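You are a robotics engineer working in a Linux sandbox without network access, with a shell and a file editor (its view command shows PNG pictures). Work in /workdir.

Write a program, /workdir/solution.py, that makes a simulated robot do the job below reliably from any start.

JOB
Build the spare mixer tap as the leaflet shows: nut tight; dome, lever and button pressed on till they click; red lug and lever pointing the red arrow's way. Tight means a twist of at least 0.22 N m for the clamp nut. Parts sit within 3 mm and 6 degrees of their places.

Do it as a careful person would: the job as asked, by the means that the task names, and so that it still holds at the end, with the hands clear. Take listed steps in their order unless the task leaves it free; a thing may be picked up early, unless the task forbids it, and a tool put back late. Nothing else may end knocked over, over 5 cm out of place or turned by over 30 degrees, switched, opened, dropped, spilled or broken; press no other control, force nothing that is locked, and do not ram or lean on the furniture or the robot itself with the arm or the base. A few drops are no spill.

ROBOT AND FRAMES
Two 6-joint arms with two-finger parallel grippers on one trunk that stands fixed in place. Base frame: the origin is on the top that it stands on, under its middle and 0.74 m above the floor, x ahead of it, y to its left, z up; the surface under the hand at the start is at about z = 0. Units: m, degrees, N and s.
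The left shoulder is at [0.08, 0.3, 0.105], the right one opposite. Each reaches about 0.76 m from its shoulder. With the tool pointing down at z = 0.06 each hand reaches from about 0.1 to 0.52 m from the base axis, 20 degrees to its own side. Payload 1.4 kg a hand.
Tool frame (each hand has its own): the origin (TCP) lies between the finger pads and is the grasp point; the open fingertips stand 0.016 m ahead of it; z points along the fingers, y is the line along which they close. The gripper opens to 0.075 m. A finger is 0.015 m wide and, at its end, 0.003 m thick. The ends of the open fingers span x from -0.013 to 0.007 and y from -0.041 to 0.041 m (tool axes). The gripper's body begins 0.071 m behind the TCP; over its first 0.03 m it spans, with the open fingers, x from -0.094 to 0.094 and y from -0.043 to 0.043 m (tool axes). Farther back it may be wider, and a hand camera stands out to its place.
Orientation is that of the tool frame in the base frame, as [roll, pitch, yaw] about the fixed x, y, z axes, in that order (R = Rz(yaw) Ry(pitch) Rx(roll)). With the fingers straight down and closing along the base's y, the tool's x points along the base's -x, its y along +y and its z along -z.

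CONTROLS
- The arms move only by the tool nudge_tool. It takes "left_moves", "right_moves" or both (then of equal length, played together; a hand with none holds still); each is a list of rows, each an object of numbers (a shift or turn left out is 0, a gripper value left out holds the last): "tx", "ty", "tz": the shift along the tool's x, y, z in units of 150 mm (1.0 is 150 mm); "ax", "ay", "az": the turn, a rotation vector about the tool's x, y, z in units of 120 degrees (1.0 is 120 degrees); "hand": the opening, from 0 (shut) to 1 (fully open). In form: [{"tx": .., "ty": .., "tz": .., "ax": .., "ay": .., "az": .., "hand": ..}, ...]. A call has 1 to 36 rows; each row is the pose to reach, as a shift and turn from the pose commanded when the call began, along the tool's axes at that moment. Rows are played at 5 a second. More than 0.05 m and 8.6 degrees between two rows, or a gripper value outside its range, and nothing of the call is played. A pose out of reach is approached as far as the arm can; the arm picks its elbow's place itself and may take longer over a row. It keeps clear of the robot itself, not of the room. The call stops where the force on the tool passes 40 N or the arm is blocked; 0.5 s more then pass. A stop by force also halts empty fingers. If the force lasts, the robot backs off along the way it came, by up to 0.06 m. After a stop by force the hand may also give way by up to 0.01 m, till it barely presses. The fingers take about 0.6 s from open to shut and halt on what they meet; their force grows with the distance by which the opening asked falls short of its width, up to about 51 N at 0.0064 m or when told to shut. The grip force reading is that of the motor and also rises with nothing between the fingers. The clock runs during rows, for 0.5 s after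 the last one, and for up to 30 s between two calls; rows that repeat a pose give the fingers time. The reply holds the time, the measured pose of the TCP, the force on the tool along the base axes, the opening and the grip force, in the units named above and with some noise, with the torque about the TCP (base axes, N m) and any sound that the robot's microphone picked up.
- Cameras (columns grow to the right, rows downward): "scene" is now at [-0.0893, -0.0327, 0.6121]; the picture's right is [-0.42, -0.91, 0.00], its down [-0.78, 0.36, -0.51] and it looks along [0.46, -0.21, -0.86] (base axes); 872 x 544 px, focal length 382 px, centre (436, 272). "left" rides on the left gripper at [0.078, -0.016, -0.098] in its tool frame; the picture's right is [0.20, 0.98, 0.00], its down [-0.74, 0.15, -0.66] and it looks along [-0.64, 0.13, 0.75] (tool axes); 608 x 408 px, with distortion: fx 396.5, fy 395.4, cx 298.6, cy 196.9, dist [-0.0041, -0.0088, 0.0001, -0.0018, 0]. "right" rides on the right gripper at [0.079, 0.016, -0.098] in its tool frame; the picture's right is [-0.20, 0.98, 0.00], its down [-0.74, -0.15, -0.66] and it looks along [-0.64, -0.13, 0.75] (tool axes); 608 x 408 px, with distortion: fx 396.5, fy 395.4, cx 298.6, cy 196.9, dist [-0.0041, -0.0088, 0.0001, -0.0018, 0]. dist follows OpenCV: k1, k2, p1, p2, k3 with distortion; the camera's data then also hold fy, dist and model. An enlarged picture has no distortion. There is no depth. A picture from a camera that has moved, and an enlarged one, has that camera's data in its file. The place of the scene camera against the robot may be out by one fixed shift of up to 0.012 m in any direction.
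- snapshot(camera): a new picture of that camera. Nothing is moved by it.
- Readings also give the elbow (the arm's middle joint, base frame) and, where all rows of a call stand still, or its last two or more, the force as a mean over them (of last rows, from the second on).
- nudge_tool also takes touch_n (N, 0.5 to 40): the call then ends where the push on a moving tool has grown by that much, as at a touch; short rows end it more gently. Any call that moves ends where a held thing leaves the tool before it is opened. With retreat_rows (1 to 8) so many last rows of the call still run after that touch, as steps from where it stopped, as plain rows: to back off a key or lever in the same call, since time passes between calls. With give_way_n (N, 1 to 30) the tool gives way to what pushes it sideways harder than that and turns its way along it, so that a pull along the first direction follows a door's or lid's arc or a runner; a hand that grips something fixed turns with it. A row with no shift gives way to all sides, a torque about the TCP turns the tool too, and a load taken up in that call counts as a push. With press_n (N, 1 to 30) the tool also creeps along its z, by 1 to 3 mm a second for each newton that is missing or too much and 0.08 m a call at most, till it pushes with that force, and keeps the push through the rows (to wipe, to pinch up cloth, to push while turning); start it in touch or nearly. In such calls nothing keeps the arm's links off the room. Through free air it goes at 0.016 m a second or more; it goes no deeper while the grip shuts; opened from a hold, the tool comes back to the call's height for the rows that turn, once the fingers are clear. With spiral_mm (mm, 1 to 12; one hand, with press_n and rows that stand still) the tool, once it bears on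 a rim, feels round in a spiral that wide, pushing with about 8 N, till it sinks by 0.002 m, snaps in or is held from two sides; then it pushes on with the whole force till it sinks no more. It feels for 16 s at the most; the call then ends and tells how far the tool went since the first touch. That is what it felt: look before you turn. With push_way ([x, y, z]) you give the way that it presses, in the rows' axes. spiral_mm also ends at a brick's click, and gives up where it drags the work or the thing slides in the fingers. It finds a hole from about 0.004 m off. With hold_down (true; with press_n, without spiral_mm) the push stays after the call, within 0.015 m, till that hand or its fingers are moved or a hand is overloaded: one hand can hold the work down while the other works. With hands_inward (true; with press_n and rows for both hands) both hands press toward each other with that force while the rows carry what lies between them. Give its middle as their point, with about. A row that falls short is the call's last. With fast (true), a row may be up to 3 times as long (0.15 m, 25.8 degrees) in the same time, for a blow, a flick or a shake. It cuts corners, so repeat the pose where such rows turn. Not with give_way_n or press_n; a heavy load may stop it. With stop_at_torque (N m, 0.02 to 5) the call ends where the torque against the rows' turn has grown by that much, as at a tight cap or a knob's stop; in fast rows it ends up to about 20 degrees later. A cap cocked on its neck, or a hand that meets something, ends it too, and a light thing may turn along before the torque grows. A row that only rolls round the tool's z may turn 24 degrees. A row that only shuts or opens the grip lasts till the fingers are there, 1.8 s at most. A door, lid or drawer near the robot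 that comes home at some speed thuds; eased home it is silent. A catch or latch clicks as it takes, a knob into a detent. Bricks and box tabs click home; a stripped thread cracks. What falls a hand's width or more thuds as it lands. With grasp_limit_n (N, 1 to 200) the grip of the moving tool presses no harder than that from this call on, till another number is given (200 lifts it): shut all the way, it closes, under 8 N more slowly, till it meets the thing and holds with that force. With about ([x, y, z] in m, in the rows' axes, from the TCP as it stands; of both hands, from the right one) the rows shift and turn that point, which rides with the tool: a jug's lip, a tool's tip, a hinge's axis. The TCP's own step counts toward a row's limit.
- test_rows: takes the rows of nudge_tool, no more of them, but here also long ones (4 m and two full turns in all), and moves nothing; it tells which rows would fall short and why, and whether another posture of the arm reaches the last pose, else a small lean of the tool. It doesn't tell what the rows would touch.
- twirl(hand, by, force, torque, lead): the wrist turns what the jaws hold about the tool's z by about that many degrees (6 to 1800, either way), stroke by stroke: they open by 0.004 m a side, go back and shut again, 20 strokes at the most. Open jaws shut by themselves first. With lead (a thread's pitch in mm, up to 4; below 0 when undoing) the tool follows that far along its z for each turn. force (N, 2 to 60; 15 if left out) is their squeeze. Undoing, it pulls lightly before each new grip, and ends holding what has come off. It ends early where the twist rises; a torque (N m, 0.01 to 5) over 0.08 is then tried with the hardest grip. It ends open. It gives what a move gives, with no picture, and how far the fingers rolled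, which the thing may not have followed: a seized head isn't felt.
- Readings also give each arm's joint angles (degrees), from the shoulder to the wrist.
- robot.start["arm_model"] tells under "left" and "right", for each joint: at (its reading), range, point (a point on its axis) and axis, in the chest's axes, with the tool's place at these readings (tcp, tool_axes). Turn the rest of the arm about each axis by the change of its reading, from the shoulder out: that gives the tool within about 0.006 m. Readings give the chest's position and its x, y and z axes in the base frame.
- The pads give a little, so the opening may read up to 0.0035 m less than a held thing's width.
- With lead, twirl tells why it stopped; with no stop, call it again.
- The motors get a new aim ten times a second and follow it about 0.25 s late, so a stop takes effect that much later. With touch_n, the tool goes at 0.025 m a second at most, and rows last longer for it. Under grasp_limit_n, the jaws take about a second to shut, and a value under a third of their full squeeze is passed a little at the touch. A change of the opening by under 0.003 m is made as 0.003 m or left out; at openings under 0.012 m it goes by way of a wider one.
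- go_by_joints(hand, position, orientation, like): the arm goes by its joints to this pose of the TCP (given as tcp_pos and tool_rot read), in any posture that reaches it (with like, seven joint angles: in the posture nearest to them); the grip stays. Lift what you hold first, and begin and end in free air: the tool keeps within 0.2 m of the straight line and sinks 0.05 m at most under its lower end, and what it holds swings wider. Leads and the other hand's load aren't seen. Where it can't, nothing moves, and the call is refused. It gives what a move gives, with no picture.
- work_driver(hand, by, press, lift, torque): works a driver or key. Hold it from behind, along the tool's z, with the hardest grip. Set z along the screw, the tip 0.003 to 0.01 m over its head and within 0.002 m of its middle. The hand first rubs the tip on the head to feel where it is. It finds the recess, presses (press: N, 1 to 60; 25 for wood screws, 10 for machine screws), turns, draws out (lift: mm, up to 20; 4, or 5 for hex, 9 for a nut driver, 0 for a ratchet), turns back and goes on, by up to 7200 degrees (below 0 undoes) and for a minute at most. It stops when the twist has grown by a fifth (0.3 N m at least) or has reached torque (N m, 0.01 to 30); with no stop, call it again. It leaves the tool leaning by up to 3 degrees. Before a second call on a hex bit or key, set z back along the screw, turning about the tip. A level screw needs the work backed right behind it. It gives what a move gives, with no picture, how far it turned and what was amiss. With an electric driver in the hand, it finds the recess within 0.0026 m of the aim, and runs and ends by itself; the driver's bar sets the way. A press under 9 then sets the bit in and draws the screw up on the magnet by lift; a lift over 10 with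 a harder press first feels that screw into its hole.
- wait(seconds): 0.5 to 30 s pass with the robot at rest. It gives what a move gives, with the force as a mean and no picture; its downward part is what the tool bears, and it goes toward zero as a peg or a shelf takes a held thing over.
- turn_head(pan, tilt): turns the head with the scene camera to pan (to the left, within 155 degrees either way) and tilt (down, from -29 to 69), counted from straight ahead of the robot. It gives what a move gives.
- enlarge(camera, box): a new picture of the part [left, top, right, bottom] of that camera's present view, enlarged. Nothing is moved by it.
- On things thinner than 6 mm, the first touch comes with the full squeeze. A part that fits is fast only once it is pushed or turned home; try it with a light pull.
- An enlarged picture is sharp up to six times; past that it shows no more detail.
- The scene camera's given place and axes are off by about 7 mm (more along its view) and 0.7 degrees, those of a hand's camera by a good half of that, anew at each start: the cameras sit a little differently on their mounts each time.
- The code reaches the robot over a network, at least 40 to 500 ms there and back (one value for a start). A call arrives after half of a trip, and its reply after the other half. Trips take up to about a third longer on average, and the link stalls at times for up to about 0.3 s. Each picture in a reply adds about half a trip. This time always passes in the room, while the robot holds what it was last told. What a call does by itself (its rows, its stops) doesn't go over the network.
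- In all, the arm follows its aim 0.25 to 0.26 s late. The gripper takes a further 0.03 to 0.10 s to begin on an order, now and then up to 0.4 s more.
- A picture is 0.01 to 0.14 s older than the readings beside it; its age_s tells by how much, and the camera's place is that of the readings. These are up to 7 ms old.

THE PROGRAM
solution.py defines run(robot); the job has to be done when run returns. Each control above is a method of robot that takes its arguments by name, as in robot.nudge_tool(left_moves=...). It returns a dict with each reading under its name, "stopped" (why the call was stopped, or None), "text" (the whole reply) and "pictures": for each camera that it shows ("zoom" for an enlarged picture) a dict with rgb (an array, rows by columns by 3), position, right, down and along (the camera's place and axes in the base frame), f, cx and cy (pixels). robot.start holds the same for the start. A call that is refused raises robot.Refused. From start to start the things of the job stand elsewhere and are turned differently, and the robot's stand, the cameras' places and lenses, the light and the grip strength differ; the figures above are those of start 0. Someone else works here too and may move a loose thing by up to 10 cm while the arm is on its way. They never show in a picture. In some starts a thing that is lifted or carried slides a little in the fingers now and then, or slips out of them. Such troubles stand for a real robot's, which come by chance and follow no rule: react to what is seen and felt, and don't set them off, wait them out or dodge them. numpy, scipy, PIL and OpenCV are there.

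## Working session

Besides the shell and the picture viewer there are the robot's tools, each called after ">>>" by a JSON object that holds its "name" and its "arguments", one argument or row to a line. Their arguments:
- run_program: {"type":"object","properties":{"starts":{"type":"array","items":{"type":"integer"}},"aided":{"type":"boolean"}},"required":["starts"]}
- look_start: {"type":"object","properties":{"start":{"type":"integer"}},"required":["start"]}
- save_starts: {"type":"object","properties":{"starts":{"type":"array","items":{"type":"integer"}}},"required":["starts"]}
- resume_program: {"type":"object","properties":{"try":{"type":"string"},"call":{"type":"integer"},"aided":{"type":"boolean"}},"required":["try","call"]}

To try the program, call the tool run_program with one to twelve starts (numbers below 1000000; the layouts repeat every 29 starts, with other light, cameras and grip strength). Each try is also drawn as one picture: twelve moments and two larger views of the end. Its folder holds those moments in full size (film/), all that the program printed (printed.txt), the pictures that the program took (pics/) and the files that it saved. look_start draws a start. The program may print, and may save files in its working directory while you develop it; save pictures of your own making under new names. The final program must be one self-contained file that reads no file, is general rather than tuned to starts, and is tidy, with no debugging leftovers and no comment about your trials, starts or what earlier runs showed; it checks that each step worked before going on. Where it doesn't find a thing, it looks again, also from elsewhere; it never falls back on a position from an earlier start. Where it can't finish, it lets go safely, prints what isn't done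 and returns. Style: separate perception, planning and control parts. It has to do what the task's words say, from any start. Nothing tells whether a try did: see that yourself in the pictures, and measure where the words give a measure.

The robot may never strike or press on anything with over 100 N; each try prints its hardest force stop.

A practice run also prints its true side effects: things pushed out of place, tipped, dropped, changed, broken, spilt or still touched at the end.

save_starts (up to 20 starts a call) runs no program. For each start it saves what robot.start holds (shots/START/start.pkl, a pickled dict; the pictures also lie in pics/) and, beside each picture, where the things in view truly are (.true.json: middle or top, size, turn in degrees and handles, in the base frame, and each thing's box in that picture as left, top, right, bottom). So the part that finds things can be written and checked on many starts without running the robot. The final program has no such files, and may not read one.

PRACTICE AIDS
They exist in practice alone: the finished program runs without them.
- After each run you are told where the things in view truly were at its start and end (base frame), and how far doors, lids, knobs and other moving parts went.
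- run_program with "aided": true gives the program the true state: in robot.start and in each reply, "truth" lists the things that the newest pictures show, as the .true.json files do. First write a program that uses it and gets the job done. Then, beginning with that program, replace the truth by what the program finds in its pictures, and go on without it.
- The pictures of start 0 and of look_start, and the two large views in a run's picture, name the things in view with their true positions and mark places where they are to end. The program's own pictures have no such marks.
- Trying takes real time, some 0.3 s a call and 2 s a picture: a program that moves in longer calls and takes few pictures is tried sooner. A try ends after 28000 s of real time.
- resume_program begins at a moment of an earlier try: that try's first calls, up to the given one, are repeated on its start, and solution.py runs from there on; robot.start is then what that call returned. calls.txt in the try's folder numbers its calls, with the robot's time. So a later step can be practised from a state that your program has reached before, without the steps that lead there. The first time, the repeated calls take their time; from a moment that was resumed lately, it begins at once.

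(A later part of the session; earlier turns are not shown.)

>>> {"name": "run_program", "arguments": {
  "starts": [232,233,234,235,236,237,238,239,240,242,243,244]
}}

```text
start 232: the program ran to its end; ended at 1055 s after 522 calls; force stops 0; side effects: none; picture: runs/056_start232/film.png
truly, at the start (base frame, m): mixer tap body middle [0.318, -0.182, 0.064], turned -88.0 degrees; deck gasket middle [0.238, 0.066, 0.016], turned -3.0 degrees; deck plate middle [0.242, 0.158, 0.02], turned -3.0 degrees; swivel spout middle [0.42, -0.645, 0.023], turned 26.0 degrees; bearing ring middle [0.244, -0.691, 0.004], turned -87.0 degrees; tap cartridge middle [0.639, -0.425, 0.026], turned -30.0 degrees; clamp nut middle [0.324, -0.392, 0.009], turned 35.0 degrees; dome cover middle [0.253, -0.532, 0.013], turned -77.0 degrees; steel lever middle [0.117, -0.549, 0.017], turned -99.0 degrees; lever button middle [0.159, -0.207, 0.005], turned -44.0 degrees; spout stand middle [0.453, -0.495, 0.029], turned -90.0 degrees; leaflet middle [0.539, -0.115, 0.133], turned -94.0 degrees; plate rest middle [0.24, 0.112, 0.007], turned -93.0 degrees
truly, at the end (base frame, m): mixer tap body middle [0.318, -0.182, 0.064], turned -88.0 degrees; deck gasket middle [0.317, -0.181, 0.043], turned -88.0 degrees; deck plate middle [0.317, -0.183, 0.051], turned 92.0 degrees; bearing ring middle [0.318, -0.182, 0.11], turned -31.0 degrees; swivel spout middle [0.232, -0.186, 0.125], turned -87.0 degrees; bearing ring middle [0.318, -0.181, 0.06], turned -9.0 degrees; dome cover middle [0.318, -0.182, 0.127], turned -5.0 degrees; steel lever middle [0.293, -0.183, 0.159], turned -87.0 degrees; lever button middle [0.318, -0.182, 0.169], turned -124.0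 degrees
Trying again, as the lever was not found.
Trying again, as the lever is not where it was.
The tap is built.

start 233: the program ran to its end; ended at 915 s after 577 calls; force stops 0; side effects: none; picture: runs/056_start233/film.png
truly, at the start (base frame, m): mixer tap body middle [0.329, 0.231, 0.064], turned -81.0 degrees; deck gasket middle [0.29, 0.468, 0.016], turned 6.0 degrees; deck plate middle [0.28, 0.559, 0.02], turned 6.0 degrees; bearing ring middle [0.317, 0.003, 0.004], turned -156.0 degrees; swivel spout middle [0.5, -0.089, 0.028], turned 112.0 degrees; bearing ring middle [0.327, -0.247, 0.004], turned -91.0 degrees; tap cartridge middle [0.029, -0.107, 0.026], turned 132.0 degrees; clamp nut middle [0.129, 0.066, 0.009], turned 5.0 degrees; dome cover middle [0.107, -0.158, 0.013], turned -9.0 degrees; steel lever middle [0.17, -0.065, 0.017], turned 112.0 degrees; lever button middle [0.46, 0.36, 0.005], turned 106.0 degrees; leaflet middle [0.604, 0.27, 0.133], turned -90.0 degrees; spout stand middle [0.502, -0.11, 0.029], turned -61.0 degrees; plate rest middle [0.285, 0.514, 0.007], turned -84.0 degrees
truly, at the end (base frame, m): mixer tap body middle [0.277, 0.266, 0.064], turned -78.0 degrees; deck gasket middle [0.277, 0.266, 0.043], turned -78.0 degrees; deck plate middle [0.277, 0.266, 0.051], turned -79.0 degrees; bearing ring middle [0.277, 0.266, 0.06], turned -129.0 degrees; swivel spout middle [0.193, 0.245, 0.125], turned -77.0 degrees; bearing ring middle [0.277, 0.266, 0.11], turned -79.0 degrees; dome cover middle [0.277, 0.266, 0.127], turned 84.0 degrees; steel lever middle [0.253, 0.261, 0.159], turned -77.0 degrees; lever button middle [0.277, 0.266, 0.169], turned 117.0 degrees
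Trying again, as the left camera did not find the board.
Trying again, as the spout cannot be fitted as it is held.
The tap is built.

start 234: the program ran to its end; ended at 1016 s after 533 calls; force stops 0; side effects: none; picture: runs/056_start234/film.png
truly, at the start (base frame, m): mixer tap body middle [0.381, 0.193, 0.064], turned -96.0 degrees; deck gasket middle [0.246, 0.457, 0.016], turned -19.0 degrees; deck plate middle [0.276, 0.544, 0.02], turned -19.0 degrees; bearing ring middle [0.549, -0.001, 0.004], turned 164.0 degrees; swivel spout middle [0.427, -0.197, 0.031], turned -174.0 degrees; bearing ring middle [0.205, 0.206, 0.004], turned 134.0 degrees; tap cartridge middle [0.257, 0.104, 0.026], turned 175.0 degrees; clamp nut middle [0.284, -0.104, 0.009], turned 61.0 degrees; dome cover middle [0.348, -0.223, 0.013], turned 0.0 degrees; steel lever middle [0.105, -0.136, 0.017], turned 102.0 degrees; lever button middle [0.333, -0.05, 0.005], turned -101.0 degrees; leaflet middle [0.605, 0.282, 0.133], turned -90.0 degrees; spout stand middle [0.448, -0.11, 0.029], turned -88.0 degrees; plate rest middle [0.261, 0.5, 0.007], turned -109.0 degrees
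truly, at the end (base frame, m): mixer tap body middle [0.381, 0.193, 0.064], turned -96.0 degrees; deck gasket middle [0.381, 0.194, 0.043], turned -96.0 degrees; deck plate middle [0.381, 0.193, 0.051], turned 85.0 degrees; bearing ring middle [0.381, 0.193, 0.11], turned 126.0 degrees; swivel spout middle [0.295, 0.201, 0.125], turned -95.0 degrees; bearing ring middle [0.382, 0.193, 0.06], turned 110.0 degrees; tap cartridge middle [0.38, 0.193, 0.131], turned -95.0 degrees; dome cover middle [0.381, 0.193, 0.127], turned 86.0 degrees; steel lever middle [0.357, 0.195, 0.159], turned -96.0 degrees; lever button middle [0.381, 0.193, 0.169], turned -65.0 degrees
Trying again, as the deck plate slipped out of the fingers.
Trying again, as the left arm was stopped: out of reach.
Trying again, as the lever slipped out of the fingers.
The tap is built.

start 235: the program ran to its end; ended at 1976 s after 656 calls; force stops 0; side effects: none; picture: runs/056_start235/film.png
truly, at the start (base frame, m): mixer tap body middle [0.315, 0.135, 0.064], turned -83.0 degrees; deck gasket middle [0.323, 0.392, 0.016], turned -6.0 degrees; deck plate middle [0.332, 0.483, 0.02], turned -6.0 degrees; bearing ring middle [0.269, -0.191, 0.004], turned -169.0 degrees; swivel spout middle [0.496, -0.245, 0.031], turned -166.0 degrees; bearing ring middle [0.571, -0.08, 0.004], turned 162.0 degrees; tap cartridge middle [0.211, -0.096, 0.026], turned 134.0 degrees; clamp nut middle [0.256, -0.274, 0.009], turned -160.0 degrees; dome cover middle [0.351, -0.135, 0.013], turned 85.0 degrees; steel lever middle [0.155, -0.211, 0.017], turned 75.0 degrees; lever button middle [0.157, -0.123, 0.005], turned -145.0 degrees; spout stand middle [0.453, -0.195, 0.029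], turned -90.0 degrees; plate rest middle [0.328, 0.438, 0.007], turned -96.0 degrees; leaflet middle [0.575, 0.193, 0.133], turned -90.0 degrees
truly, at the end (base frame, m): mixer tap body middle [0.315, 0.135, 0.064], turned -83.0 degrees; deck gasket middle [0.315, 0.136, 0.043], turned -83.0 degrees; deck plate middle [0.315, 0.136, 0.051], turned -83.0 degrees; bearing ring middle [0.314, 0.135, 0.06], turned -150.0 degrees; swivel spout middle [0.229, 0.125, 0.125], turned -83.0 degrees; bearing ring middle [0.314, 0.135, 0.11], turned 146.0 degrees; dome cover middle [0.315, 0.135, 0.127], turned 109.0 degrees; steel lever middle [0.29, 0.132, 0.159], turned -83.0 degrees; lever button middle [0.315, 0.136, 0.169], turned -97.0 degrees; plate rest middle [0.328, 0.438, 0.007], turned -96.0 degrees
Trying again, as the spout does not sit right.
Trying again, as the spout is not where it was.
Trying again, as the spout is not where it was.
The tap is built.

start 236: the program ran to its end; ended at 1025 s after 483 calls; force stops 0; side effects: none; picture: runs/056_start236/film.png
truly, at the start (base frame, m): mixer tap body middle [0.31, 0.16, 0.064], turned -90.0 degrees; deck gasket middle [0.334, 0.416, 0.016], turned 4.0 degrees; deck plate middle [0.328, 0.508, 0.02], turned 4.0 degrees; bearing ring middle [0.559, -0.167, 0.004], turned -162.0 degrees; swivel spout middle [0.432, -0.342, 0.021], turned 14.0 degrees; bearing ring middle [0.127, 0.059, 0.004], turned -69.0 degrees; tap cartridge middle [0.163, 0.155, 0.026], turned -81.0 degrees; clamp nut middle [0.6, -0.045, 0.009], turned -143.0 degrees; dome cover middle [0.454, 0.035, 0.013], turned 0.0 degrees; steel lever middle [0.168, -0.124, 0.017], turned 177.0 degrees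; lever button middle [0.354, -0.101, 0.005], turned 177.0 degrees; spout stand middle [0.433, -0.199, 0.029], turned -98.0 degrees; plate rest middle [0.331, 0.462, 0.007], turned -86.0 degrees; leaflet middle [0.604, 0.22, 0.133], turned -90.0 degrees
truly, at the end (base frame, m): mixer tap body middle [0.31, 0.16, 0.064], turned -90.0 degrees; deck gasket middle [0.31, 0.161, 0.043], turned -90.0 degrees; deck plate middle [0.31, 0.161, 0.051], turned -90.0 degrees; bearing ring middle [0.31, 0.16, 0.11], turned -72.0 degrees; swivel spout middle [0.224, 0.16, 0.125], turned -90.0 degrees; bearing ring middle [0.31, 0.16, 0.06], turned -69.0 degrees; tap cartridge middle [0.308, 0.16, 0.131], turned -91.0 degrees; clamp nut middle [0.31, 0.16, 0.126], turned -167.0 degrees; dome cover middle [0.31, 0.16, 0.127], turned 1.0 degrees; steel lever middle [0.285, 0.16, 0.159], turned -90.0 degrees; lever button middle [0.31, 0.16, 0.169], turned -133.0 degrees
The tap is built.

start 237: the program ran to its end; ended at 871 s after 474 calls; force stops 0; side effects: none; picture: runs/056_start237/film.png
truly, at the start (base frame, m): mixer tap body middle [0.31, 0.21, 0.064], turned -90.0 degrees; deck gasket middle [0.249, 0.478, 0.016], turned 14.0 degrees; deck plate middle [0.227, 0.568, 0.02], turned 14.0 degrees; bearing ring middle [0.449, 0.236, 0.004], turned 157.0 degrees; swivel spout middle [0.493, -0.134, 0.077], turned 21.0 degrees; bearing ring middle [0.309, -0.166, 0.004], turned 127.0 degrees; tap cartridge middle [0.258, -0.086, 0.026], turned -118.0 degrees; clamp nut middle [0.236, -0.276, 0.009], turned 175.0 degrees; dome cover middle [0.447, 0.078, 0.013], turned 142.0 degrees; steel lever middle [0.09, -0.085, 0.017], turned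 143.0 degrees; lever button middle [0.146, 0.134, 0.005], turned 100.0 degrees; leaflet middle [0.604, 0.27, 0.133], turned -90.0 degrees; spout stand middle [0.491, -0.128, 0.029], turned -69.0 degrees; plate rest middle [0.238, 0.523, 0.007], turned -76.0 degrees
truly, at the end (base frame, m): mixer tap body middle [0.31, 0.21, 0.064], turned -90.0 degrees; deck gasket middle [0.31, 0.211, 0.043], turned -90.0 degrees; deck plate middle [0.309, 0.209, 0.051], turned -90.0 degrees; bearing ring middle [0.31, 0.21, 0.06], turned 171.0 degrees; swivel spout middle [0.224, 0.21, 0.125], turned -90.0 degrees; bearing ring middle [0.31, 0.21, 0.11], turned -148.0 degrees; dome cover middle [0.31, 0.21, 0.127], turned -178.0 degrees; steel lever middle [0.285, 0.21, 0.159], turned -90.0 degrees; lever button middle [0.31, 0.21, 0.169], turned 90.0 degrees
The tap is built.

start 238: the program ran to its end; ended at 854 s after 485 calls; force stops 0; side effects: none; picture: runs/056_start238/film.png
truly, at the start (base frame, m): mixer tap body middle [0.321, -0.16, 0.064], turned 88.0 degrees; deck gasket middle [0.34, 0.098, 0.016], turned 4.0 degrees; deck plate middle [0.335, 0.189, 0.02], turned 4.0 degrees; bearing ring middle [0.165, -0.342, 0.004], turned 61.0 degrees; swivel spout middle [0.484, -0.604, 0.029], turned 66.0 degrees; bearing ring middle [0.575, -0.434, 0.004], turned -80.0 degrees; tap cartridge middle [0.168, -0.141, 0.026], turned 106.0 degrees; clamp nut middle [0.46, -0.31, 0.009], turned 59.0 degrees; dome cover middle [0.094, -0.512, 0.013], turned -161.0 degrees; steel lever middle [0.25, -0.561, 0.017], turned -150.0 degrees; lever button middle [0.268, -0.432, 0.005], turned 179.0 degrees; plate rest middle [0.337, 0.143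, 0.007], turned -86.0 degrees; spout stand middle [0.453, -0.495, 0.029], turned -90.0 degrees
truly, at the end (base frame, m): mixer tap body middle [0.321, -0.16, 0.064], turned 88.0 degrees; deck gasket middle [0.321, -0.161, 0.043], turned -92.0 degrees; deck plate middle [0.321, -0.16, 0.051], turned -92.0 degrees; bearing ring middle [0.321, -0.16, 0.11], turned -90.0 degrees; swivel spout middle [0.407, -0.163, 0.125], turned 88.0 degrees; bearing ring middle [0.321, -0.16, 0.06], turned -24.0 degrees; tap cartridge middle [0.323, -0.16, 0.131], turned 88.0 degrees; clamp nut middle [0.321, -0.16, 0.126], turned 72.0 degrees; dome cover middle [0.321, -0.16, 0.127], turned -55.0 degrees; steel lever middle [0.346, -0.161, 0.159], turned 88.0 degrees; lever button middle [0.321, -0.16, 0.169], turned -123.0 degrees
The tap is built.

start 239: the program ran to its end; ended at 983 s after 516 calls; force stops 0; side effects: none; picture: runs/056_start239/film.png
truly, at the start (base frame, m): mixer tap body middle [0.309, 0.129, 0.064], turned -89.0 degrees; deck gasket middle [0.272, 0.395, 0.016], turned -15.0 degrees; deck plate middle [0.295, 0.484, 0.02], turned -15.0 degrees; bearing ring middle [0.202, -0.29, 0.004], turned 0.0 degrees; swivel spout middle [0.496, -0.281, 0.031], turned 178.0 degrees; bearing ring middle [0.207, -0.077, 0.004], turned 115.0 degrees; tap cartridge middle [0.21, -0.187, 0.026], turned -45.0 degrees; clamp nut middle [0.441, 0.06, 0.009], turned 141.0 degrees; dome cover middle [0.105, -0.021, 0.013], turned 145.0 degrees; steel lever middle [0.33, -0.249, 0.017], turned -103.0 degrees; lever button middle [0.18, 0.156, 0.005], turned 170.0 degrees; spout stand middle [0.484, -0.2, 0.029], turned -110.0 degrees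; plate rest middle [0.284, 0.439, 0.007], turned -105.0 degrees; leaflet middle [0.595, 0.187, 0.133], turned -87.0 degrees
truly, at the end (base frame, m): mixer tap body middle [0.309, 0.129, 0.064], turned -89.0 degrees; deck gasket middle [0.309, 0.129, 0.043], turned 91.0 degrees; deck plate middle [0.308, 0.129, 0.051], turned 91.0 degrees; bearing ring middle [0.309, 0.129, 0.11], turned -56.0 degrees; swivel spout middle [0.222, 0.127, 0.125], turned -89.0 degrees; bearing ring middle [0.309, 0.129, 0.06], turned 142.0 degrees; tap cartridge middle [0.307, 0.129, 0.131], turned -89.0 degrees; clamp nut middle [0.309, 0.129, 0.126], turned 148.0 degrees; dome cover middle [0.309, 0.129, 0.127], turned -74.0 degrees; steel lever middle [0.284, 0.129, 0.159], turned -89.0 degrees; lever button middle [0.309, 0.129, 0.169], turned 80.0 degrees
Trying again, as the gasket slipped out of the fingers.
Trying again, as the deck plate slipped out of the fingers.
Trying again, as the button slipped out of the fingers.
The tap is built.

start 240: the program ran to its end; ended at 978 s after 541 calls; force stops 0; side effects: none; picture: runs/056_start240/film.png
truly, at the start (base frame, m): mixer tap body middle [0.269, 0.002, 0.064], turned -90.0 degrees; deck gasket middle [0.254, 0.299, 0.016], turned -4.0 degrees; deck plate middle [0.261, 0.39, 0.02], turned -4.0 degrees; bearing ring middle [0.164, -0.242, 0.004], turned -78.0 degrees; swivel spout middle [0.378, -0.304, 0.077], turned 0.0 degrees; bearing ring middle [0.131, 0.029, 0.004], turned 117.0 degrees; tap cartridge middle [0.214, -0.335, 0.026], turned -75.0 degrees; clamp nut middle [0.4, -0.06, 0.009], turned 10.0 degrees; dome cover middle [0.605, -0.237, 0.013], turned -48.0 degrees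; steel lever middle [0.282, -0.337, 0.017], turned -15.0 degrees; lever button middle [0.219, -0.194, 0.005], turned -28.0 degrees; spout stand middle [0.378, -0.298, 0.029], turned -90.0 degrees; plate rest middle [0.257, 0.345, 0.007], turned -94.0 degrees; leaflet middle [0.554, 0.07, 0.133], turned -90.0 degrees
truly, at the end (base frame, m): mixer tap body middle [0.269, 0.002, 0.064], turned -90.0 degrees; deck gasket middle [0.269, 0.001, 0.043], turned -90.0 degrees; deck plate middle [0.269, 0.002, 0.051], turned -90.0 degrees; bearing ring middle [0.269, 0.002, 0.11], turned -72.0 degrees; swivel spout middle [0.182, 0.001, 0.125], turned -89.0 degrees; bearing ring middle [0.269, 0.002, 0.06], turned 180.0 degrees; tap cartridge middle [0.267, 0.002, 0.131], turned -91.0 degrees; clamp nut middle [0.269, 0.002, 0.126], turned 4.0 degrees; dome cover middle [0.269, 0.002, 0.127], turned 54.0 degrees; steel lever middle [0.244, 0.002, 0.159], turned -90.0 degrees; lever button middle [0.269, 0.002, 0.169], turned -20.0 degrees
Trying again, as the deck plate slipped out of the fingers.
Trying again, as the bearing ring slipped out of the fingers.
The tap is built.

start 242: the program ran to its end; ended at 763 s after 473 calls; force stops 0; side effects: none; picture: runs/056_start242/film.png
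truly, at the start (base frame, m): mixer tap body middle [0.297, 0.086, 0.064], turned -154.0 degrees; deck gasket middle [0.259, 0.386, 0.016], turned 12.0 degrees; deck plate middle [0.241, 0.476, 0.02], turned 12.0 degrees; bearing ring middle [0.333, -0.216, 0.004], turned 105.0 degrees; swivel spout middle [0.348, -0.149, 0.031], turned 72.0 degrees; bearing ring middle [0.175, -0.297, 0.004], turned 69.0 degrees; tap cartridge middle [0.064, -0.154, 0.026], turned -130.0 degrees; clamp nut middle [0.126, -0.136, 0.009], turned -8.0 degrees; dome cover middle [0.312, -0.348, 0.013], turned 57.0 degrees; steel lever middle [0.598, -0.138, 0.017], turned 150.0 degrees; lever button middle [0.345, -0.101, 0.005], turned -145.0 degrees; spout stand middle [0.435, -0.19, 0.029], turned -92.0 degrees; leaflet middle [0.586, 0.217, 0.133], turned -90.0 degrees; plate rest middle [0.25, 0.431, 0.007], turned -78.0 degrees
truly, at the end (base frame, m): mixer tap body middle [0.297, 0.086, 0.064], turned -154.0 degrees; deck gasket middle [0.297, 0.087, 0.043], turned -154.0 degrees; deck plate middle [0.297, 0.086, 0.051], turned 26.0 degrees; bearing ring middle [0.297, 0.086, 0.06], turned -180.0 degrees; swivel spout middle [0.259, 0.164, 0.125], turned -154.0 degrees; bearing ring middle [0.297, 0.086, 0.11], turned 77.0 degrees; clamp nut middle [0.297, 0.086, 0.126], turned 7.0 degrees; dome cover middle [0.297, 0.086, 0.127], turned -149.0 degrees; steel lever middle [0.286, 0.109, 0.159], turned -154.0 degrees; lever button middle [0.297, 0.086, 0.169], turned -141.0 degrees
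Trying again, as the dome is not where it was.
The tap is built.

start 243: the program ran to its end; ended at 920 s after 453 calls; force stops 0; side effects: none; picture: runs/056_start243/film.png
truly, at the start (base frame, m): mixer tap body middle [0.186, 0.009, 0.064], turned 87.0 degrees; deck gasket middle [0.314, 0.301, 0.016], turned 27.0 degrees; deck plate middle [0.272, 0.383, 0.02], turned 27.0 degrees; bearing ring middle [0.409, -0.116, 0.004], turned 86.0 degrees; swivel spout middle [0.437, -0.305, 0.077], turned -2.0 degrees; bearing ring middle [0.331, -0.422, 0.004], turned -54.0 degrees; tap cartridge middle [0.643, -0.175, 0.026], turned -142.0 degrees; clamp nut middle [0.393, -0.013, 0.009], turned -4.0 degrees; dome cover middle [0.327, -0.326, 0.013], turned -78.0 degrees; steel lever middle [0.219, -0.345, 0.017], turned -59.0 degrees; lever button middle [0.246, -0.233, 0.005], turned -20.0 degrees; spout stand middle [0.437, -0.298, 0.029], turned -92.0 degrees; plate rest middle [0.293, 0.342, 0.007], turned -63.0 degrees; leaflet middle [0.605, 0.083, 0.133], turned -91.0 degrees
truly, at the end (base frame, m): mixer tap body middle [0.186, 0.009, 0.064], turned 87.0 degrees; deck gasket middle [0.186, 0.01, 0.043], turned -93.0 degrees; deck plate middle [0.185, 0.01, 0.051], turned -93.0 degrees; bearing ring middle [0.185, 0.009, 0.06], turned 123.0 degrees; swivel spout middle [0.272, 0.004, 0.125], turned 87.0 degrees; bearing ring middle [0.186, 0.01, 0.11], turned 31.0 degrees; clamp nut middle [0.186, 0.009, 0.126], turned -22.0 degrees; dome cover middle [0.186, 0.009, 0.127], turned -11.0 degrees; steel lever middle [0.21, 0.008, 0.159], turned 86.0 degrees; lever button middle [0.185, 0.01, 0.169], turned 66.0 degrees
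Trying again, as the cartridge is not where it was.
The tap is built.

start 244: the program ran to its end; ended at 918 s after 460 calls; force stops 0; side effects: none; picture: runs/056_start244/film.png
truly, at the start (base frame, m): mixer tap body middle [0.25, -0.042, 0.064], turned -94.0 degrees; deck gasket middle [0.248, 0.207, 0.016], turned 0.0 degrees; deck plate middle [0.248, 0.299, 0.02], turned 0.0 degrees; bearing ring middle [0.172, -0.301, 0.004], turned 51.0 degrees; swivel spout middle [0.41, -0.39, 0.024], turned -89.0 degrees; bearing ring middle [0.036, -0.098, 0.004], turned -6.0 degrees; tap cartridge middle [0.397, -0.033, 0.026], turned 128.0 degrees; clamp nut middle [0.387, -0.157, 0.009], turned -141.0 degrees; steel lever middle [0.188, -0.539, 0.017], turned -68.0 degrees; lever button middle [0.51, -0.236, 0.005], turned -150.0 degrees; spout stand middle [0.377, -0.38, 0.029], turned -74.0 degrees; plate rest middle [0.248, 0.253, 0.007], turned -90.0 degrees; leaflet middle [0.551, 0.008, 0.133], turned -91.0 degrees
truly, at the end (base frame, m): mixer tap body middle [0.25, -0.042, 0.064], turned -94.0 degrees; deck gasket middle [0.251, -0.041, 0.043], turned -94.0 degrees; deck plate middle [0.251, -0.042, 0.051], turned -94.0 degrees; bearing ring middle [0.251, -0.042, 0.11], turned 56.0 degrees; swivel spout middle [0.164, -0.035, 0.125], turned -94.0 degrees; bearing ring middle [0.25, -0.042, 0.06], turned 138.0 degrees; tap cartridge middle [0.249, -0.042, 0.131], turned -94.0 degrees; clamp nut middle [0.25, -0.042, 0.126], turned -132.0 degrees; dome cover middle [0.25, -0.042, 0.127], turned -69.0 degrees; steel lever middle [0.226, -0.04, 0.159], turned -94.0 degrees; lever button middle [0.251, -0.042, 0.169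], turned 166.0 degrees
The tap is built.
```

```bash
cd /workdir && cp solution.py good_056.py && rm -rf src_056 && cp -r src src_056 && ls runs/056_start232 runs/056_start232/film && for d in runs/056_*; do echo "== $d"; grep -i "twirl" $d/calls.txt | cut -c1-260 | tail -2; echo "clicks: $(grep -ci click $d/calls.txt) thuds: $(grep -ci thud $d/calls.txt) cracks: $(grep -ci crack $d/calls.txt)"; done; sed -n '/def tighten/,/^    def [a-z_]*(.*\(swivel\|press\)/p' src/h_skills.py | head -70
```

```text
runs/056_start232:
calls.txt
film
film.png
pics
printed.txt
solution.py

runs/056_start232/film:
00_0s.png
01_46s.png
02_94s.png
03_190s.png
04_274s.png
05_461s.png
06_527s.png
07_686s.png
08_815s.png
09_908s.png
10_974s.png
11_1055s.png
== runs/056_start232
clicks: 0 thuds: 0 cracks: 0
== runs/056_start233
clicks: 0 thuds: 0 cracks: 0
== runs/056_start234
clicks: 0 thuds: 0 cracks: 0
== runs/056_start235
clicks: 0 thuds: 0 cracks: 0
== runs/056_start236
clicks: 0 thuds: 0 cracks: 0
== runs/056_start237
clicks: 0 thuds: 0 cracks: 0
== runs/056_start238
clicks: 0 thuds: 0 cracks: 0
== runs/056_start239
clicks: 0 thuds: 0 cracks: 0
== runs/056_start240
clicks: 0 thuds: 0 cracks: 0
== runs/056_start242
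clicks: 0 thuds: 0 cracks: 0
== runs/056_start243
clicks: 0 thuds: 0 cracks: 0
== runs/056_start244
clicks: 0 thuds: 0 cracks: 0
    def tighten(self, nut, step):
        """Runs the nut down stroke by stroke and draws it tight."""
        (grasp, span), hand = max(((plan_stroke(self.space(hand, [nut]), nut.T, step.grasps), hand)
                                   for hand in self.hands.values()), key=lambda plan: plan[0][1])
        if span < 30 * DEG:
            raise Trouble("the nut cannot be turned")
        grip, width = step.grasps.T[grasp], step.grasps.width[grasp]
        self.park(but=hand)
        self.travel(hand, hand.arm.joints(nut.T @ grip @ shift(z=-BACK_OFF)), opened(width))
        T = self.look_at(hand, nut, 0.004)
        T = pose(T[:3, 3], nut.T[:3, :3])
        self.close_on(hand, T @ grip, width, step.squeeze)
        angles = np.linspace(0, span - 6 * DEG, 30)
        for _ in range(math.ceil(1700 * DEG / angles[-1])):
            sink = np.minimum(angles * PITCH / (2 * math.pi), max(0.0, T[2, 3] - step.home + 0.005))
            arc = hand.arm.joints(np.array([raised(T, -dz) @ turn_z(-a) @ grip for a, dz in zip(angles, sink)]))
            try:
                hand.follow(arc, hand.pressing(-3 * UP, T[:3, 3]), stop_at_torque=0.2)
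            except Stopped:
                if self.draw_tight(hand, T[:3, 3]):
                    self.back_off(hand, width)
                    return
            T = raised(T, -sink[np.abs(arc - hand.q()).sum(1).argmin()])
            hand.fingers(width + 0.012)
            back = hand.arm.joints(np.array([T @ turn_z(-a) @ grip for a in angles]))
            hand.follow(back[np.abs(back - hand.q()).sum(1).argmin()::-1], hold=1)
            hand.fingers(0.0, step.squeeze)
        self.back_off(hand, width)
        raise Trouble("the nut did not get tight")

    @staticmethod
    def draw_tight(hand, axis):
        """With the hardest grip turns slowly on about an upright axis; tells whether the twist got high enough."""
        hand.fingers(0.0, 60)
        start, best = hand.tool(), 0.0
        for angle in np.arange(3, 40, 2) * DEG:
            ahead = pose(axis) @ turn_z(-angle) @ pose(-axis) @ start
            if hand.arm.margin(hand.arm.joints(ahead)) < 0 or best > TIGHT or (angle > 12 * DEG and best < 0.12):
                break
            hand.line(ahead, pace=0.2, hold=2)
            best = max(best, min(hand.reading("moment")[2], -(hand.miss()[5] + 0.7 * DEG) * JOINT_STIFFNESS[5]))
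        return best > TIGHT

    def swivel(self, spout, step, yaw):
        """Leads the spout round by its pipe toward a yaw, as far as one grasp can take it; tells if it arrived."""
        grasps = step.grasps
        plans = [(*plan_swivel(self.space(hand, [spout]), arc, grasps.T, grasps.width, grasps.cost / 3), hand, arc)
                 for arc in list(swivel_arcs(self.room, spout, yaw))[:1] for hand in self.hands.values()]
        merit, grasp, count, hand, arc = max(plans, key=lambda plan: plan[0], default=(-np.inf,) + (None,) * 4)
        if not np.isfinite(merit):
            raise Trouble("the spout cannot be swivelled")
        grip, width = grasps.T[grasp], grasps.width[grasp]
        self.park(but=hand)
        self.travel(hand, hand.arm.joints(arc[0] @ grip @ shift(z=-BACK_OFF)), opened(width))
        self.close_on(hand, arc[0] @ grip, width, 15)
        hand.line(*(arc[1:count] @ grip), pace=0.5, hold=1)
        hand.settle(1.0 * MM, 5 * MM, tries=2)
        spout.T = arc[count - 1]
        self.back_off(hand, width)
        return count == len(arc)
```

View /workdir/runs/056_start235/film.png

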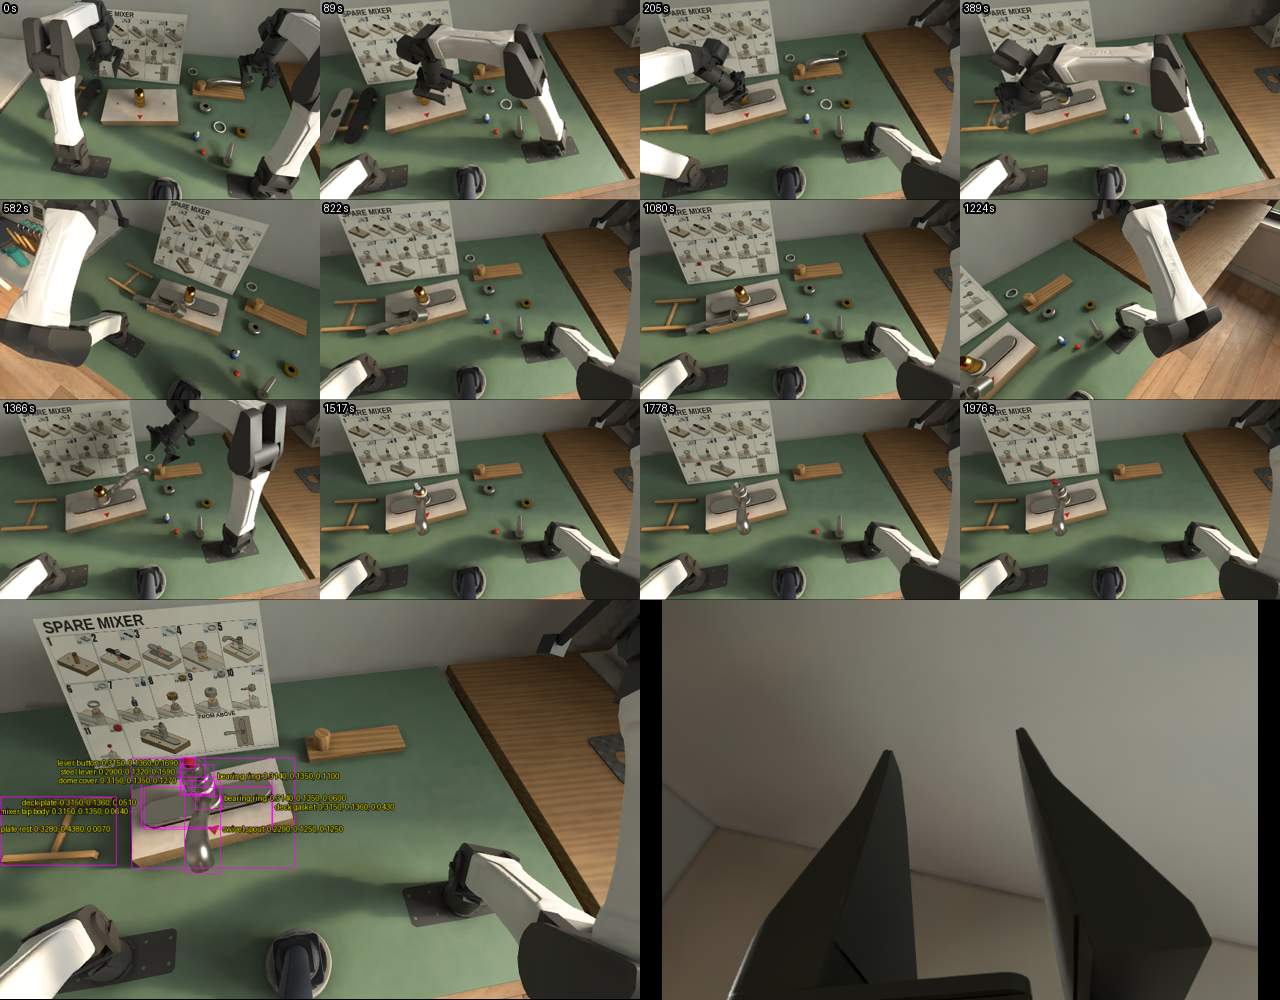

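```bash
cd /workdir && head -5 runs/056_start235/calls.txt | cut -c1-200; awk '{print}' runs/056_start235/calls.txt | grep -n -E " (3[89][0-9]|4[0-9][0-9]|5[0-9][0-9])(\.[0-9]+)? ?s" | cut -c1-150 | head -80; ls runs/056_start235/pics | wc -l; ls runs/056_start235/pics | head -5; grep -n "^TIGHT" src/*.py; grep -n "clicks" src/g_control.py src/h_skills.py; grep -il "stop" runs/056_*/calls.txt
```

```text
1 5.4 s nudge_tool
2 9.9 s nudge_tool
3 11.5 s turn_head
4 11.9 s snapshot
5 12.8 s enlarge
204:204 381.9 s nudge_tool
205:205 385.0 s nudge_tool
206:206 388.7 s nudge_tool
207:207 390.8 s nudge_tool
208:208 393.0 s nudge_tool
209:209 394.9 s nudge_tool
210:210 397.3 s nudge_tool
211:211 400.4 s nudge_tool
212:212 404.0 s nudge_tool
213:213 406.1 s nudge_tool
214:214 408.6 s nudge_tool
215:215 411.6 s nudge_tool
216:216 415.3 s nudge_tool
217:217 417.0 s nudge_tool
218:218 419.6 s nudge_tool
219:219 422.6 s nudge_tool
220:220 426.2 s nudge_tool
221:221 428.3 s nudge_tool
222:222 429.8 s nudge_tool
223:223 431.0 s nudge_tool
224:224 432.7 s nudge_tool
225:225 438.2 s nudge_tool
226:226 438.5 s enlarge
227:227 439.5 s snapshot
228:228 440.1 s enlarge
229:229 441.1 s snapshot
230:230 441.8 s enlarge
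231:231 447.3 s enlarge
232:232 477.8 s enlarge
233:233 509.7 s turn_head
234:234 510.0 s snapshot
235:235 510.7 s enlarge
236:236 514.4 s enlarge
237:237 528.9 s enlarge
238:238 546.5 s turn_head
239:239 547.1 s snapshot
240:240 547.8 s enlarge
241:241 551.9 s enlarge
242:242 582.4 s enlarge
382
000_left.json
000_left.png
000_right.json
000_right.png
000_scene.json
src/h_skills.py:8:TIGHT = 0.34
src/g_control.py:30:    """The robot, with its newest readings and the number of clicks heard."""
src/g_control.py:33:        self.robot, self.readings, self.clicks, self.hands = robot, dict(robot.start), 0, []
src/g_control.py:43:        self.clicks += "snap" in heard or "click" in heard
src/h_skills.py:358:    def press(self, hand, point, clicks):
src/h_skills.py:359:        """Presses down at a point, harder and harder, till it clicks or the fingers slide; tells if it clicked."""
src/h_skills.py:365:            if self.rig.clicks > clicks or hand.tool()[2, 3] < at[2, 3] - 0.011 \
src/h_skills.py:373:        return self.rig.clicks > clicks
src/h_skills.py:387:        clicked = self.press(hand, apply(at, FINGERTIP), self.rig.clicks)
```

```bash
cd /workdir && ls runs/056_start235/pics | grep png | awk -F_ '{print $1"_"$2}' | tr '\n' ' ' | cut -c1-2500; echo; sed -n 175,204p runs/056_start235/calls.txt | tr '\n' ';'; echo; sed -n '/def slide_on/,/def press(/p' src/h_skills.py
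```

```text
000_left.png 000_right.png 000_scene.png 006_scene.png 007_zoom.png 008_scene.png 009_zoom.png 010_scene.png 011_zoom.png 012_zoom.png 013_zoom.png 014_zoom.png 015_zoom.png 017_zoom.png 018_zoom.png 020_zoom.png 021_zoom.png 022_zoom.png 023_zoom.png 024_zoom.png 025_zoom.png 029_left.png 031_left.png 034_left.png 036_left.png 039_left.png 043_left.png 045_left.png 048_scene.png 049_zoom.png 053_right.png 055_right.png 058_right.png 060_right.png 064_right.png 067_right.png 069_right.png 072_scene.png 073_zoom.png 074_scene.png 076_zoom.png 085_zoom.png 090_zoom.png 106_zoom.png 107_scene.png 109_zoom.png 117_zoom.png 120_zoom.png 122_zoom.png 144_zoom.png 145_scene.png 148_zoom.png 155_zoom.png 159_zoom.png 162_zoom.png 175_zoom.png 176_scene.png 178_zoom.png 190_zoom.png 195_zoom.png 198_zoom.png 263_zoom.png 264_scene.png 265_zoom.png 266_scene.png 267_zoom.png 268_zoom.png 269_zoom.png 273_scene.png 274_zoom.png 275_zoom.png 276_zoom.png 279_scene.png 280_zoom.png 281_zoom.png 282_zoom.png 286_scene.png 288_left.png 289_zoom.png 290_zoom.png 292_zoom.png 293_zoom.png 296_left.png 297_zoom.png 298_zoom.png 300_scene.png 302_zoom.png 305_zoom.png 308_scene.png 309_zoom.png 310_scene.png 311_zoom.png 312_zoom.png 313_zoom.png 314_zoom.png 316_zoom.png 317_zoom.png 318_scene.png 319_zoom.png 320_zoom.png 323_scene.png 324_zoom.png 325_zoom.png 327_scene.png 328_zoom.png 329_zoom.png 332_scene.png 334_left.png 335_zoom.png 337_scene.png 339_zoom.png 342_scene.png 343_zoom.png 344_scene.png 345_zoom.png 346_zoom.png 347_zoom.png 348_zoom.png 349_zoom.png 351_scene.png 352_zoom.png 353_zoom.png 356_scene.png 357_zoom.png 358_zoom.png 360_scene.png 361_zoom.png 363_scene.png 364_scene.png 366_zoom.png 374_zoom.png 379_zoom.png 380_zoom.png 384_zoom.png 385_zoom.png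 403_zoom.png 404_zoom.png 416_zoom.png 417_scene.png 419_zoom.png 426_zoom.png 430_zoom.png 442_zoom.png 443_scene.png 446_zoom.png 455_zoom.png 458_zoom.png 459_zoom.png 462_zoom.png 463_zoom.png 476_zoom.png 477_scene.png 479_zoom.png 486_zoom.png 489_zoom.png 492_zoom.png 501_zoom.png 503_zoom.png 555_zoom.png 556_scene.png 558_zoom.png 566_zoom.png 570_zoom.png 574_zoom.png 576_zoom.png 579_zoom.png 601_zoom.png 602_scene.png 604_zoom.png 613_zoom.png 620_scene.png 621_zoom.png 622_scene.png 623_zoom.png 625_zoom.png 634_zoom.png 639_zoom.png 640_zoom.png 644_zoom.png 645_zoom.png 648_zoom.png 649_zoom.png 664_zoom.png 665_scene.png 667_zoom.png 676_zoom.png 679_zoom.png 680_zoom.png 693_zoom.p

175 315.0 s nudge_tool;176 316.9 s nudge_tool;177 318.8 s nudge_tool;178 321.3 s nudge_tool;179 324.3 s nudge_tool;180 326.1 s nudge_tool;181 328.8 s nudge_tool;182 331.9 s nudge_tool;183 333.5 s nudge_tool;184 335.4 s nudge_tool;185 338.1 s nudge_tool;186 340.2 s nudge_tool;187 342.1 s nudge_tool;188 343.3 s nudge_tool;189 345.8 s nudge_tool;190 347.5 s nudge_tool;191 349.3 s nudge_tool;192 351.2 s nudge_tool;193 353.7 s nudge_tool;194 355.4 s nudge_tool;195 357.8 s nudge_tool;196 360.9 s nudge_tool;197 364.6 s nudge_tool;198 366.6 s nudge_tool;199 368.5 s nudge_tool;200 371.0 s nudge_tool;201 374.1 s nudge_tool;202 377.7 s nudge_tool;203 379.4 s nudge_tool;204 381.9 s nudge_tool;
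    def slide_on(self, hand, step, home):
        """Leads the held part over each narrow place down to its home, and gives that as it was felt; where the
        part jams it is lifted off again."""
        def felt():
            return pose(np.r_[hand.part()[:2, 3], home[2, 3]], home[:3, :3])

        sleeve, last = step.shape is SPOUT, hand.landing(home, home[2, 3])[2, 3] - home[2, 3]
        swing = step.keyed * (2.5 if step.shape.radius > 0.1 else 6) * DEG
        self.lower(hand, raised(home, step.entry + 0.003 - step.home))
        hand.settle(0.5 * MM, 3 * MM, point=hand.held[:3, 3], tries=2)
        for height in (*step.stages, step.home):
            rise, allowed = max(height - step.home, last), 0.004 if step.crown or height > step.home else 0.0028
            allowed = min(allowed, max(0.001, step.entry - 0.0015 - step.home - rise))
            lag, forces = self.lower(hand, raised(home, rise)), [2.5, 5.5]
            guided = hand.part()[2, 3] - home[2, 3] < step.entry - step.home - 0.006
            if sleeve and guided:
                home = felt()
            while lag > allowed and forces:
                before, lag = lag, self.bear_down(hand, raised(home, rise), forces[0])
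                if lag > max(allowed, before - 0.0015):
                    if self.feel_round(hand, home, 3 if guided or sleeve else 5, 1.5 * DEG * sleeve, swing):
                        home = felt()
                    else:
                        forces.pop(0)
                    lag = hand.part()[2, 3] - home[2, 3] - rise
            if lag > allowed:
                self.lower(hand, raised(home, step.entry + HOVER - step.home))
                raise Trouble(f"the {step.shape.name} did not slide on")
        self.bear_down(hand, raised(home, last), 2.5)
        return home

    def press(self, hand, point, clicks):
```

```bash
cd /workdir && ls runs/056_start235/film && python - <<'E'
from PIL import Image
import glob
d='runs/056_start235/'
fs=[glob.glob(d+'film/03_*')[0],d+'pics/198_zoom.png',d+'pics/263_zoom.png',d+'pics/264_scene.png']
W=Image.new('RGB',(1400,880))
for i,f in enumerate(fs):
    im=Image.open(f).convert('RGB'); im.thumbnail((700,440)); W.paste(im,(700*(i%2),440*(i//2)))
W.save('/tmp/v235.png')
# end views of all twelve
W=Image.new('RGB',(1600,900))
for i,r in enumerate(sorted(glob.glob('runs/056_*'))):
    im=Image.open(sorted(glob.glob(r+'/film/11_*'))[0]).convert('RGB'); im.thumbnail((400,300)); W.paste(im,(400*(i%4),300*(i//4)))
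W.save('/tmp/ends.png')
E
```

```text
00_0s.png
01_89s.png
02_205s.png
03_389s.png
04_582s.png
05_822s.png
06_1080s.png
07_1224s.png
08_1366s.png
09_1517s.png
10_1778s.png
11_1976s.png
```

View /tmp/v235.png

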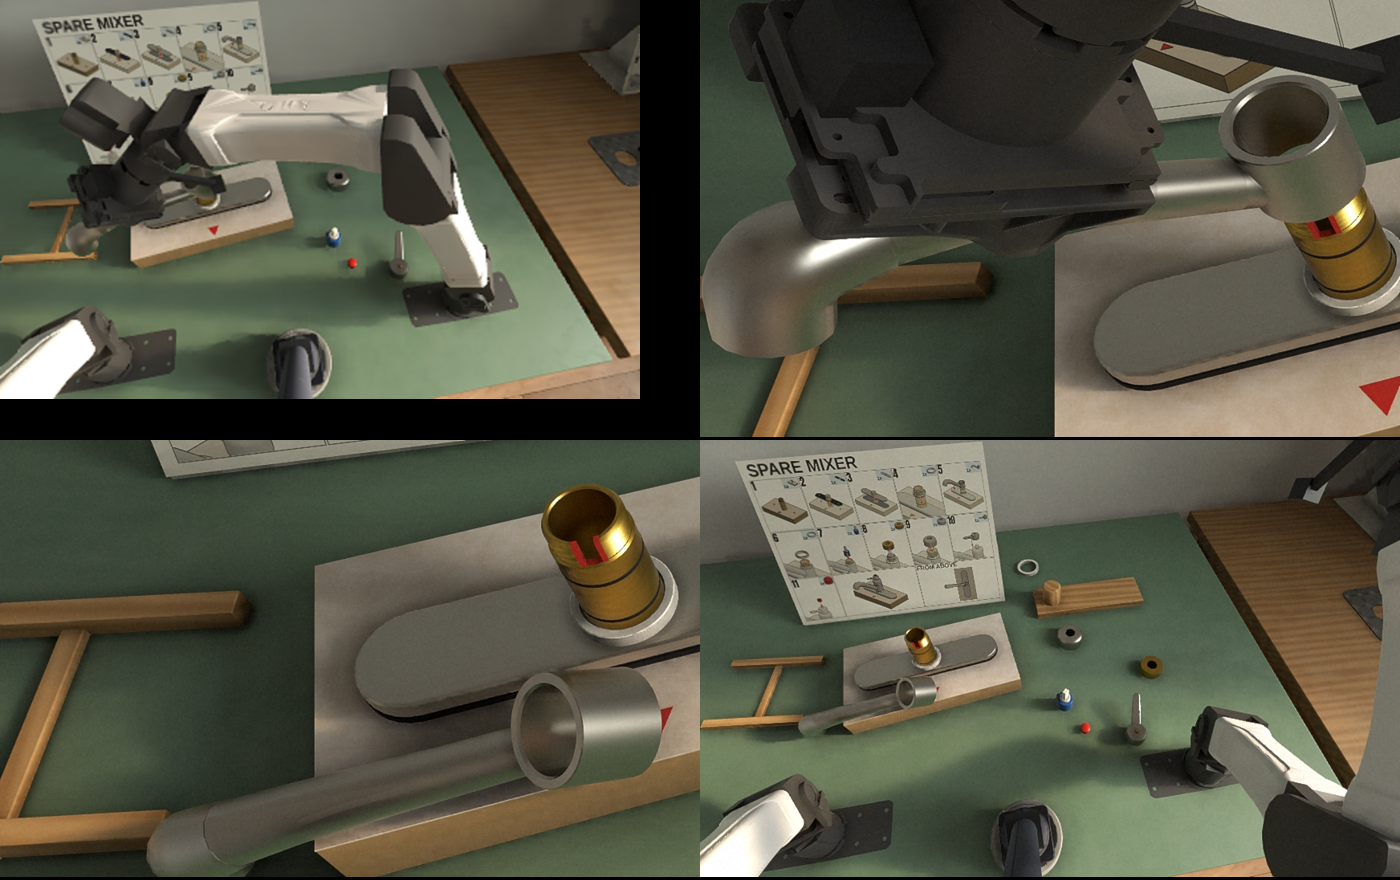

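View /tmp/ends.png

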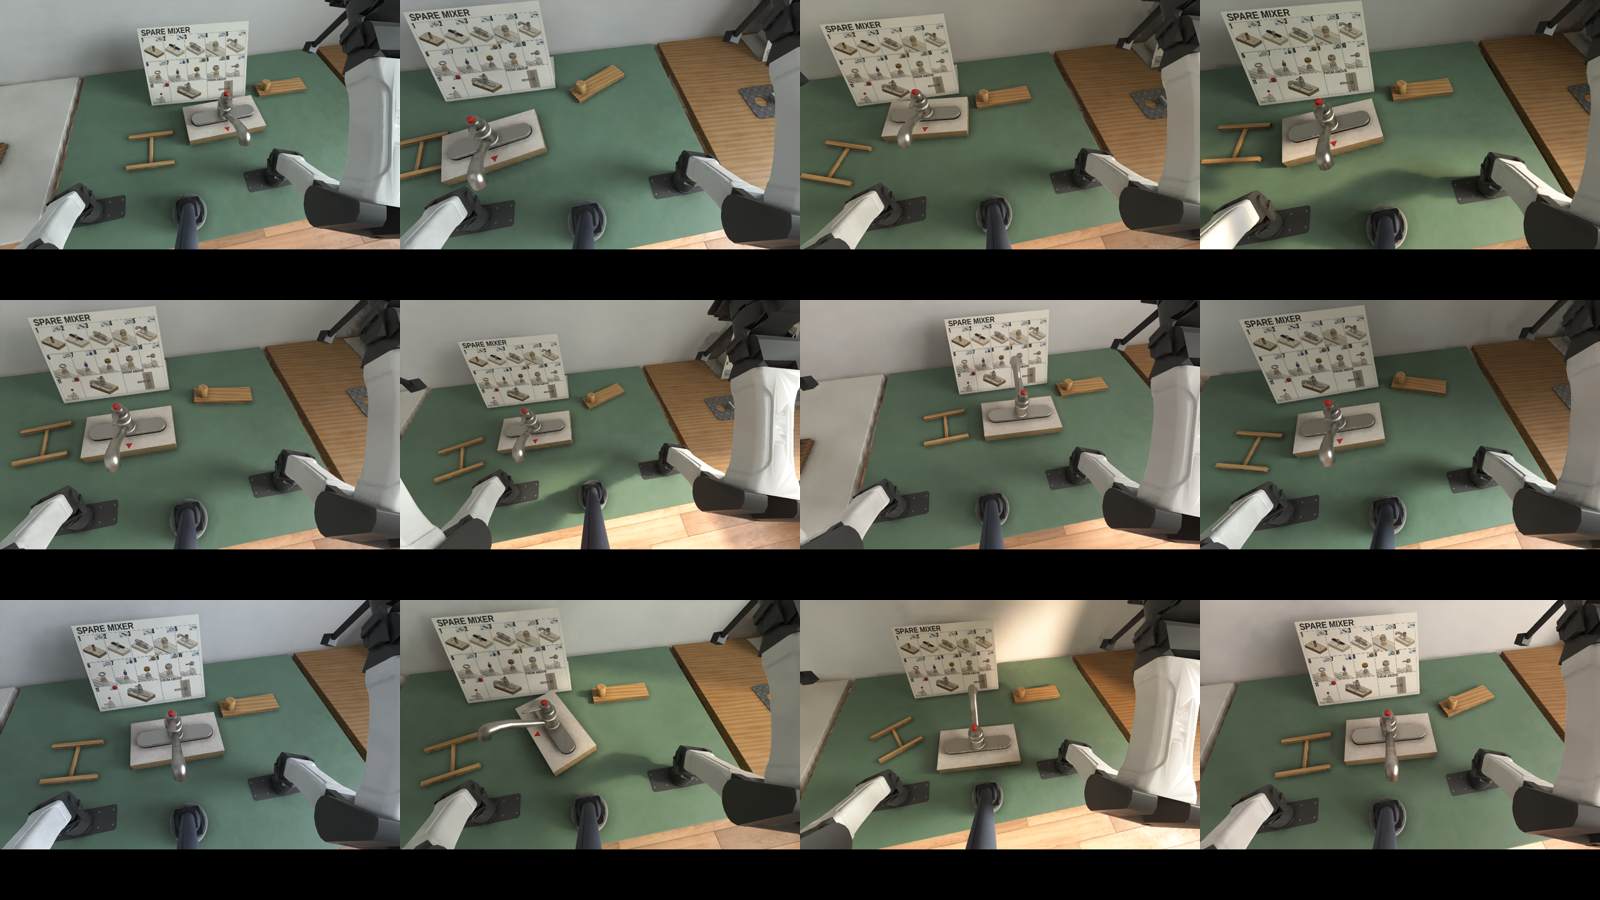

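```bash
cd /workdir && cmp solution.py runs/056_start244/solution.py && echo identical; grep -n -i -E "open\(|truth|pickle|import os|imwrite|\.save\(|TODO|debug" solution.py; grep -c "The tap is built" runs/056_*/printed.txt; grep -h "slipped" runs/056_*/printed.txt | wc -l; grep -l "slipped" runs/056_*/printed.txt
```

```text
identical
runs/056_start232/printed.txt:1
runs/056_start233/printed.txt:1
runs/056_start234/printed.txt:1
runs/056_start235/printed.txt:1
runs/056_start236/printed.txt:1
runs/056_start237/printed.txt:1
runs/056_start238/printed.txt:1
runs/056_start239/printed.txt:1
runs/056_start240/printed.txt:1
runs/056_start242/printed.txt:1
runs/056_start243/printed.txt:1
runs/056_start244/printed.txt:1
7
runs/056_start234/printed.txt
runs/056_start239/printed.txt
runs/056_start240/printed.txt
```

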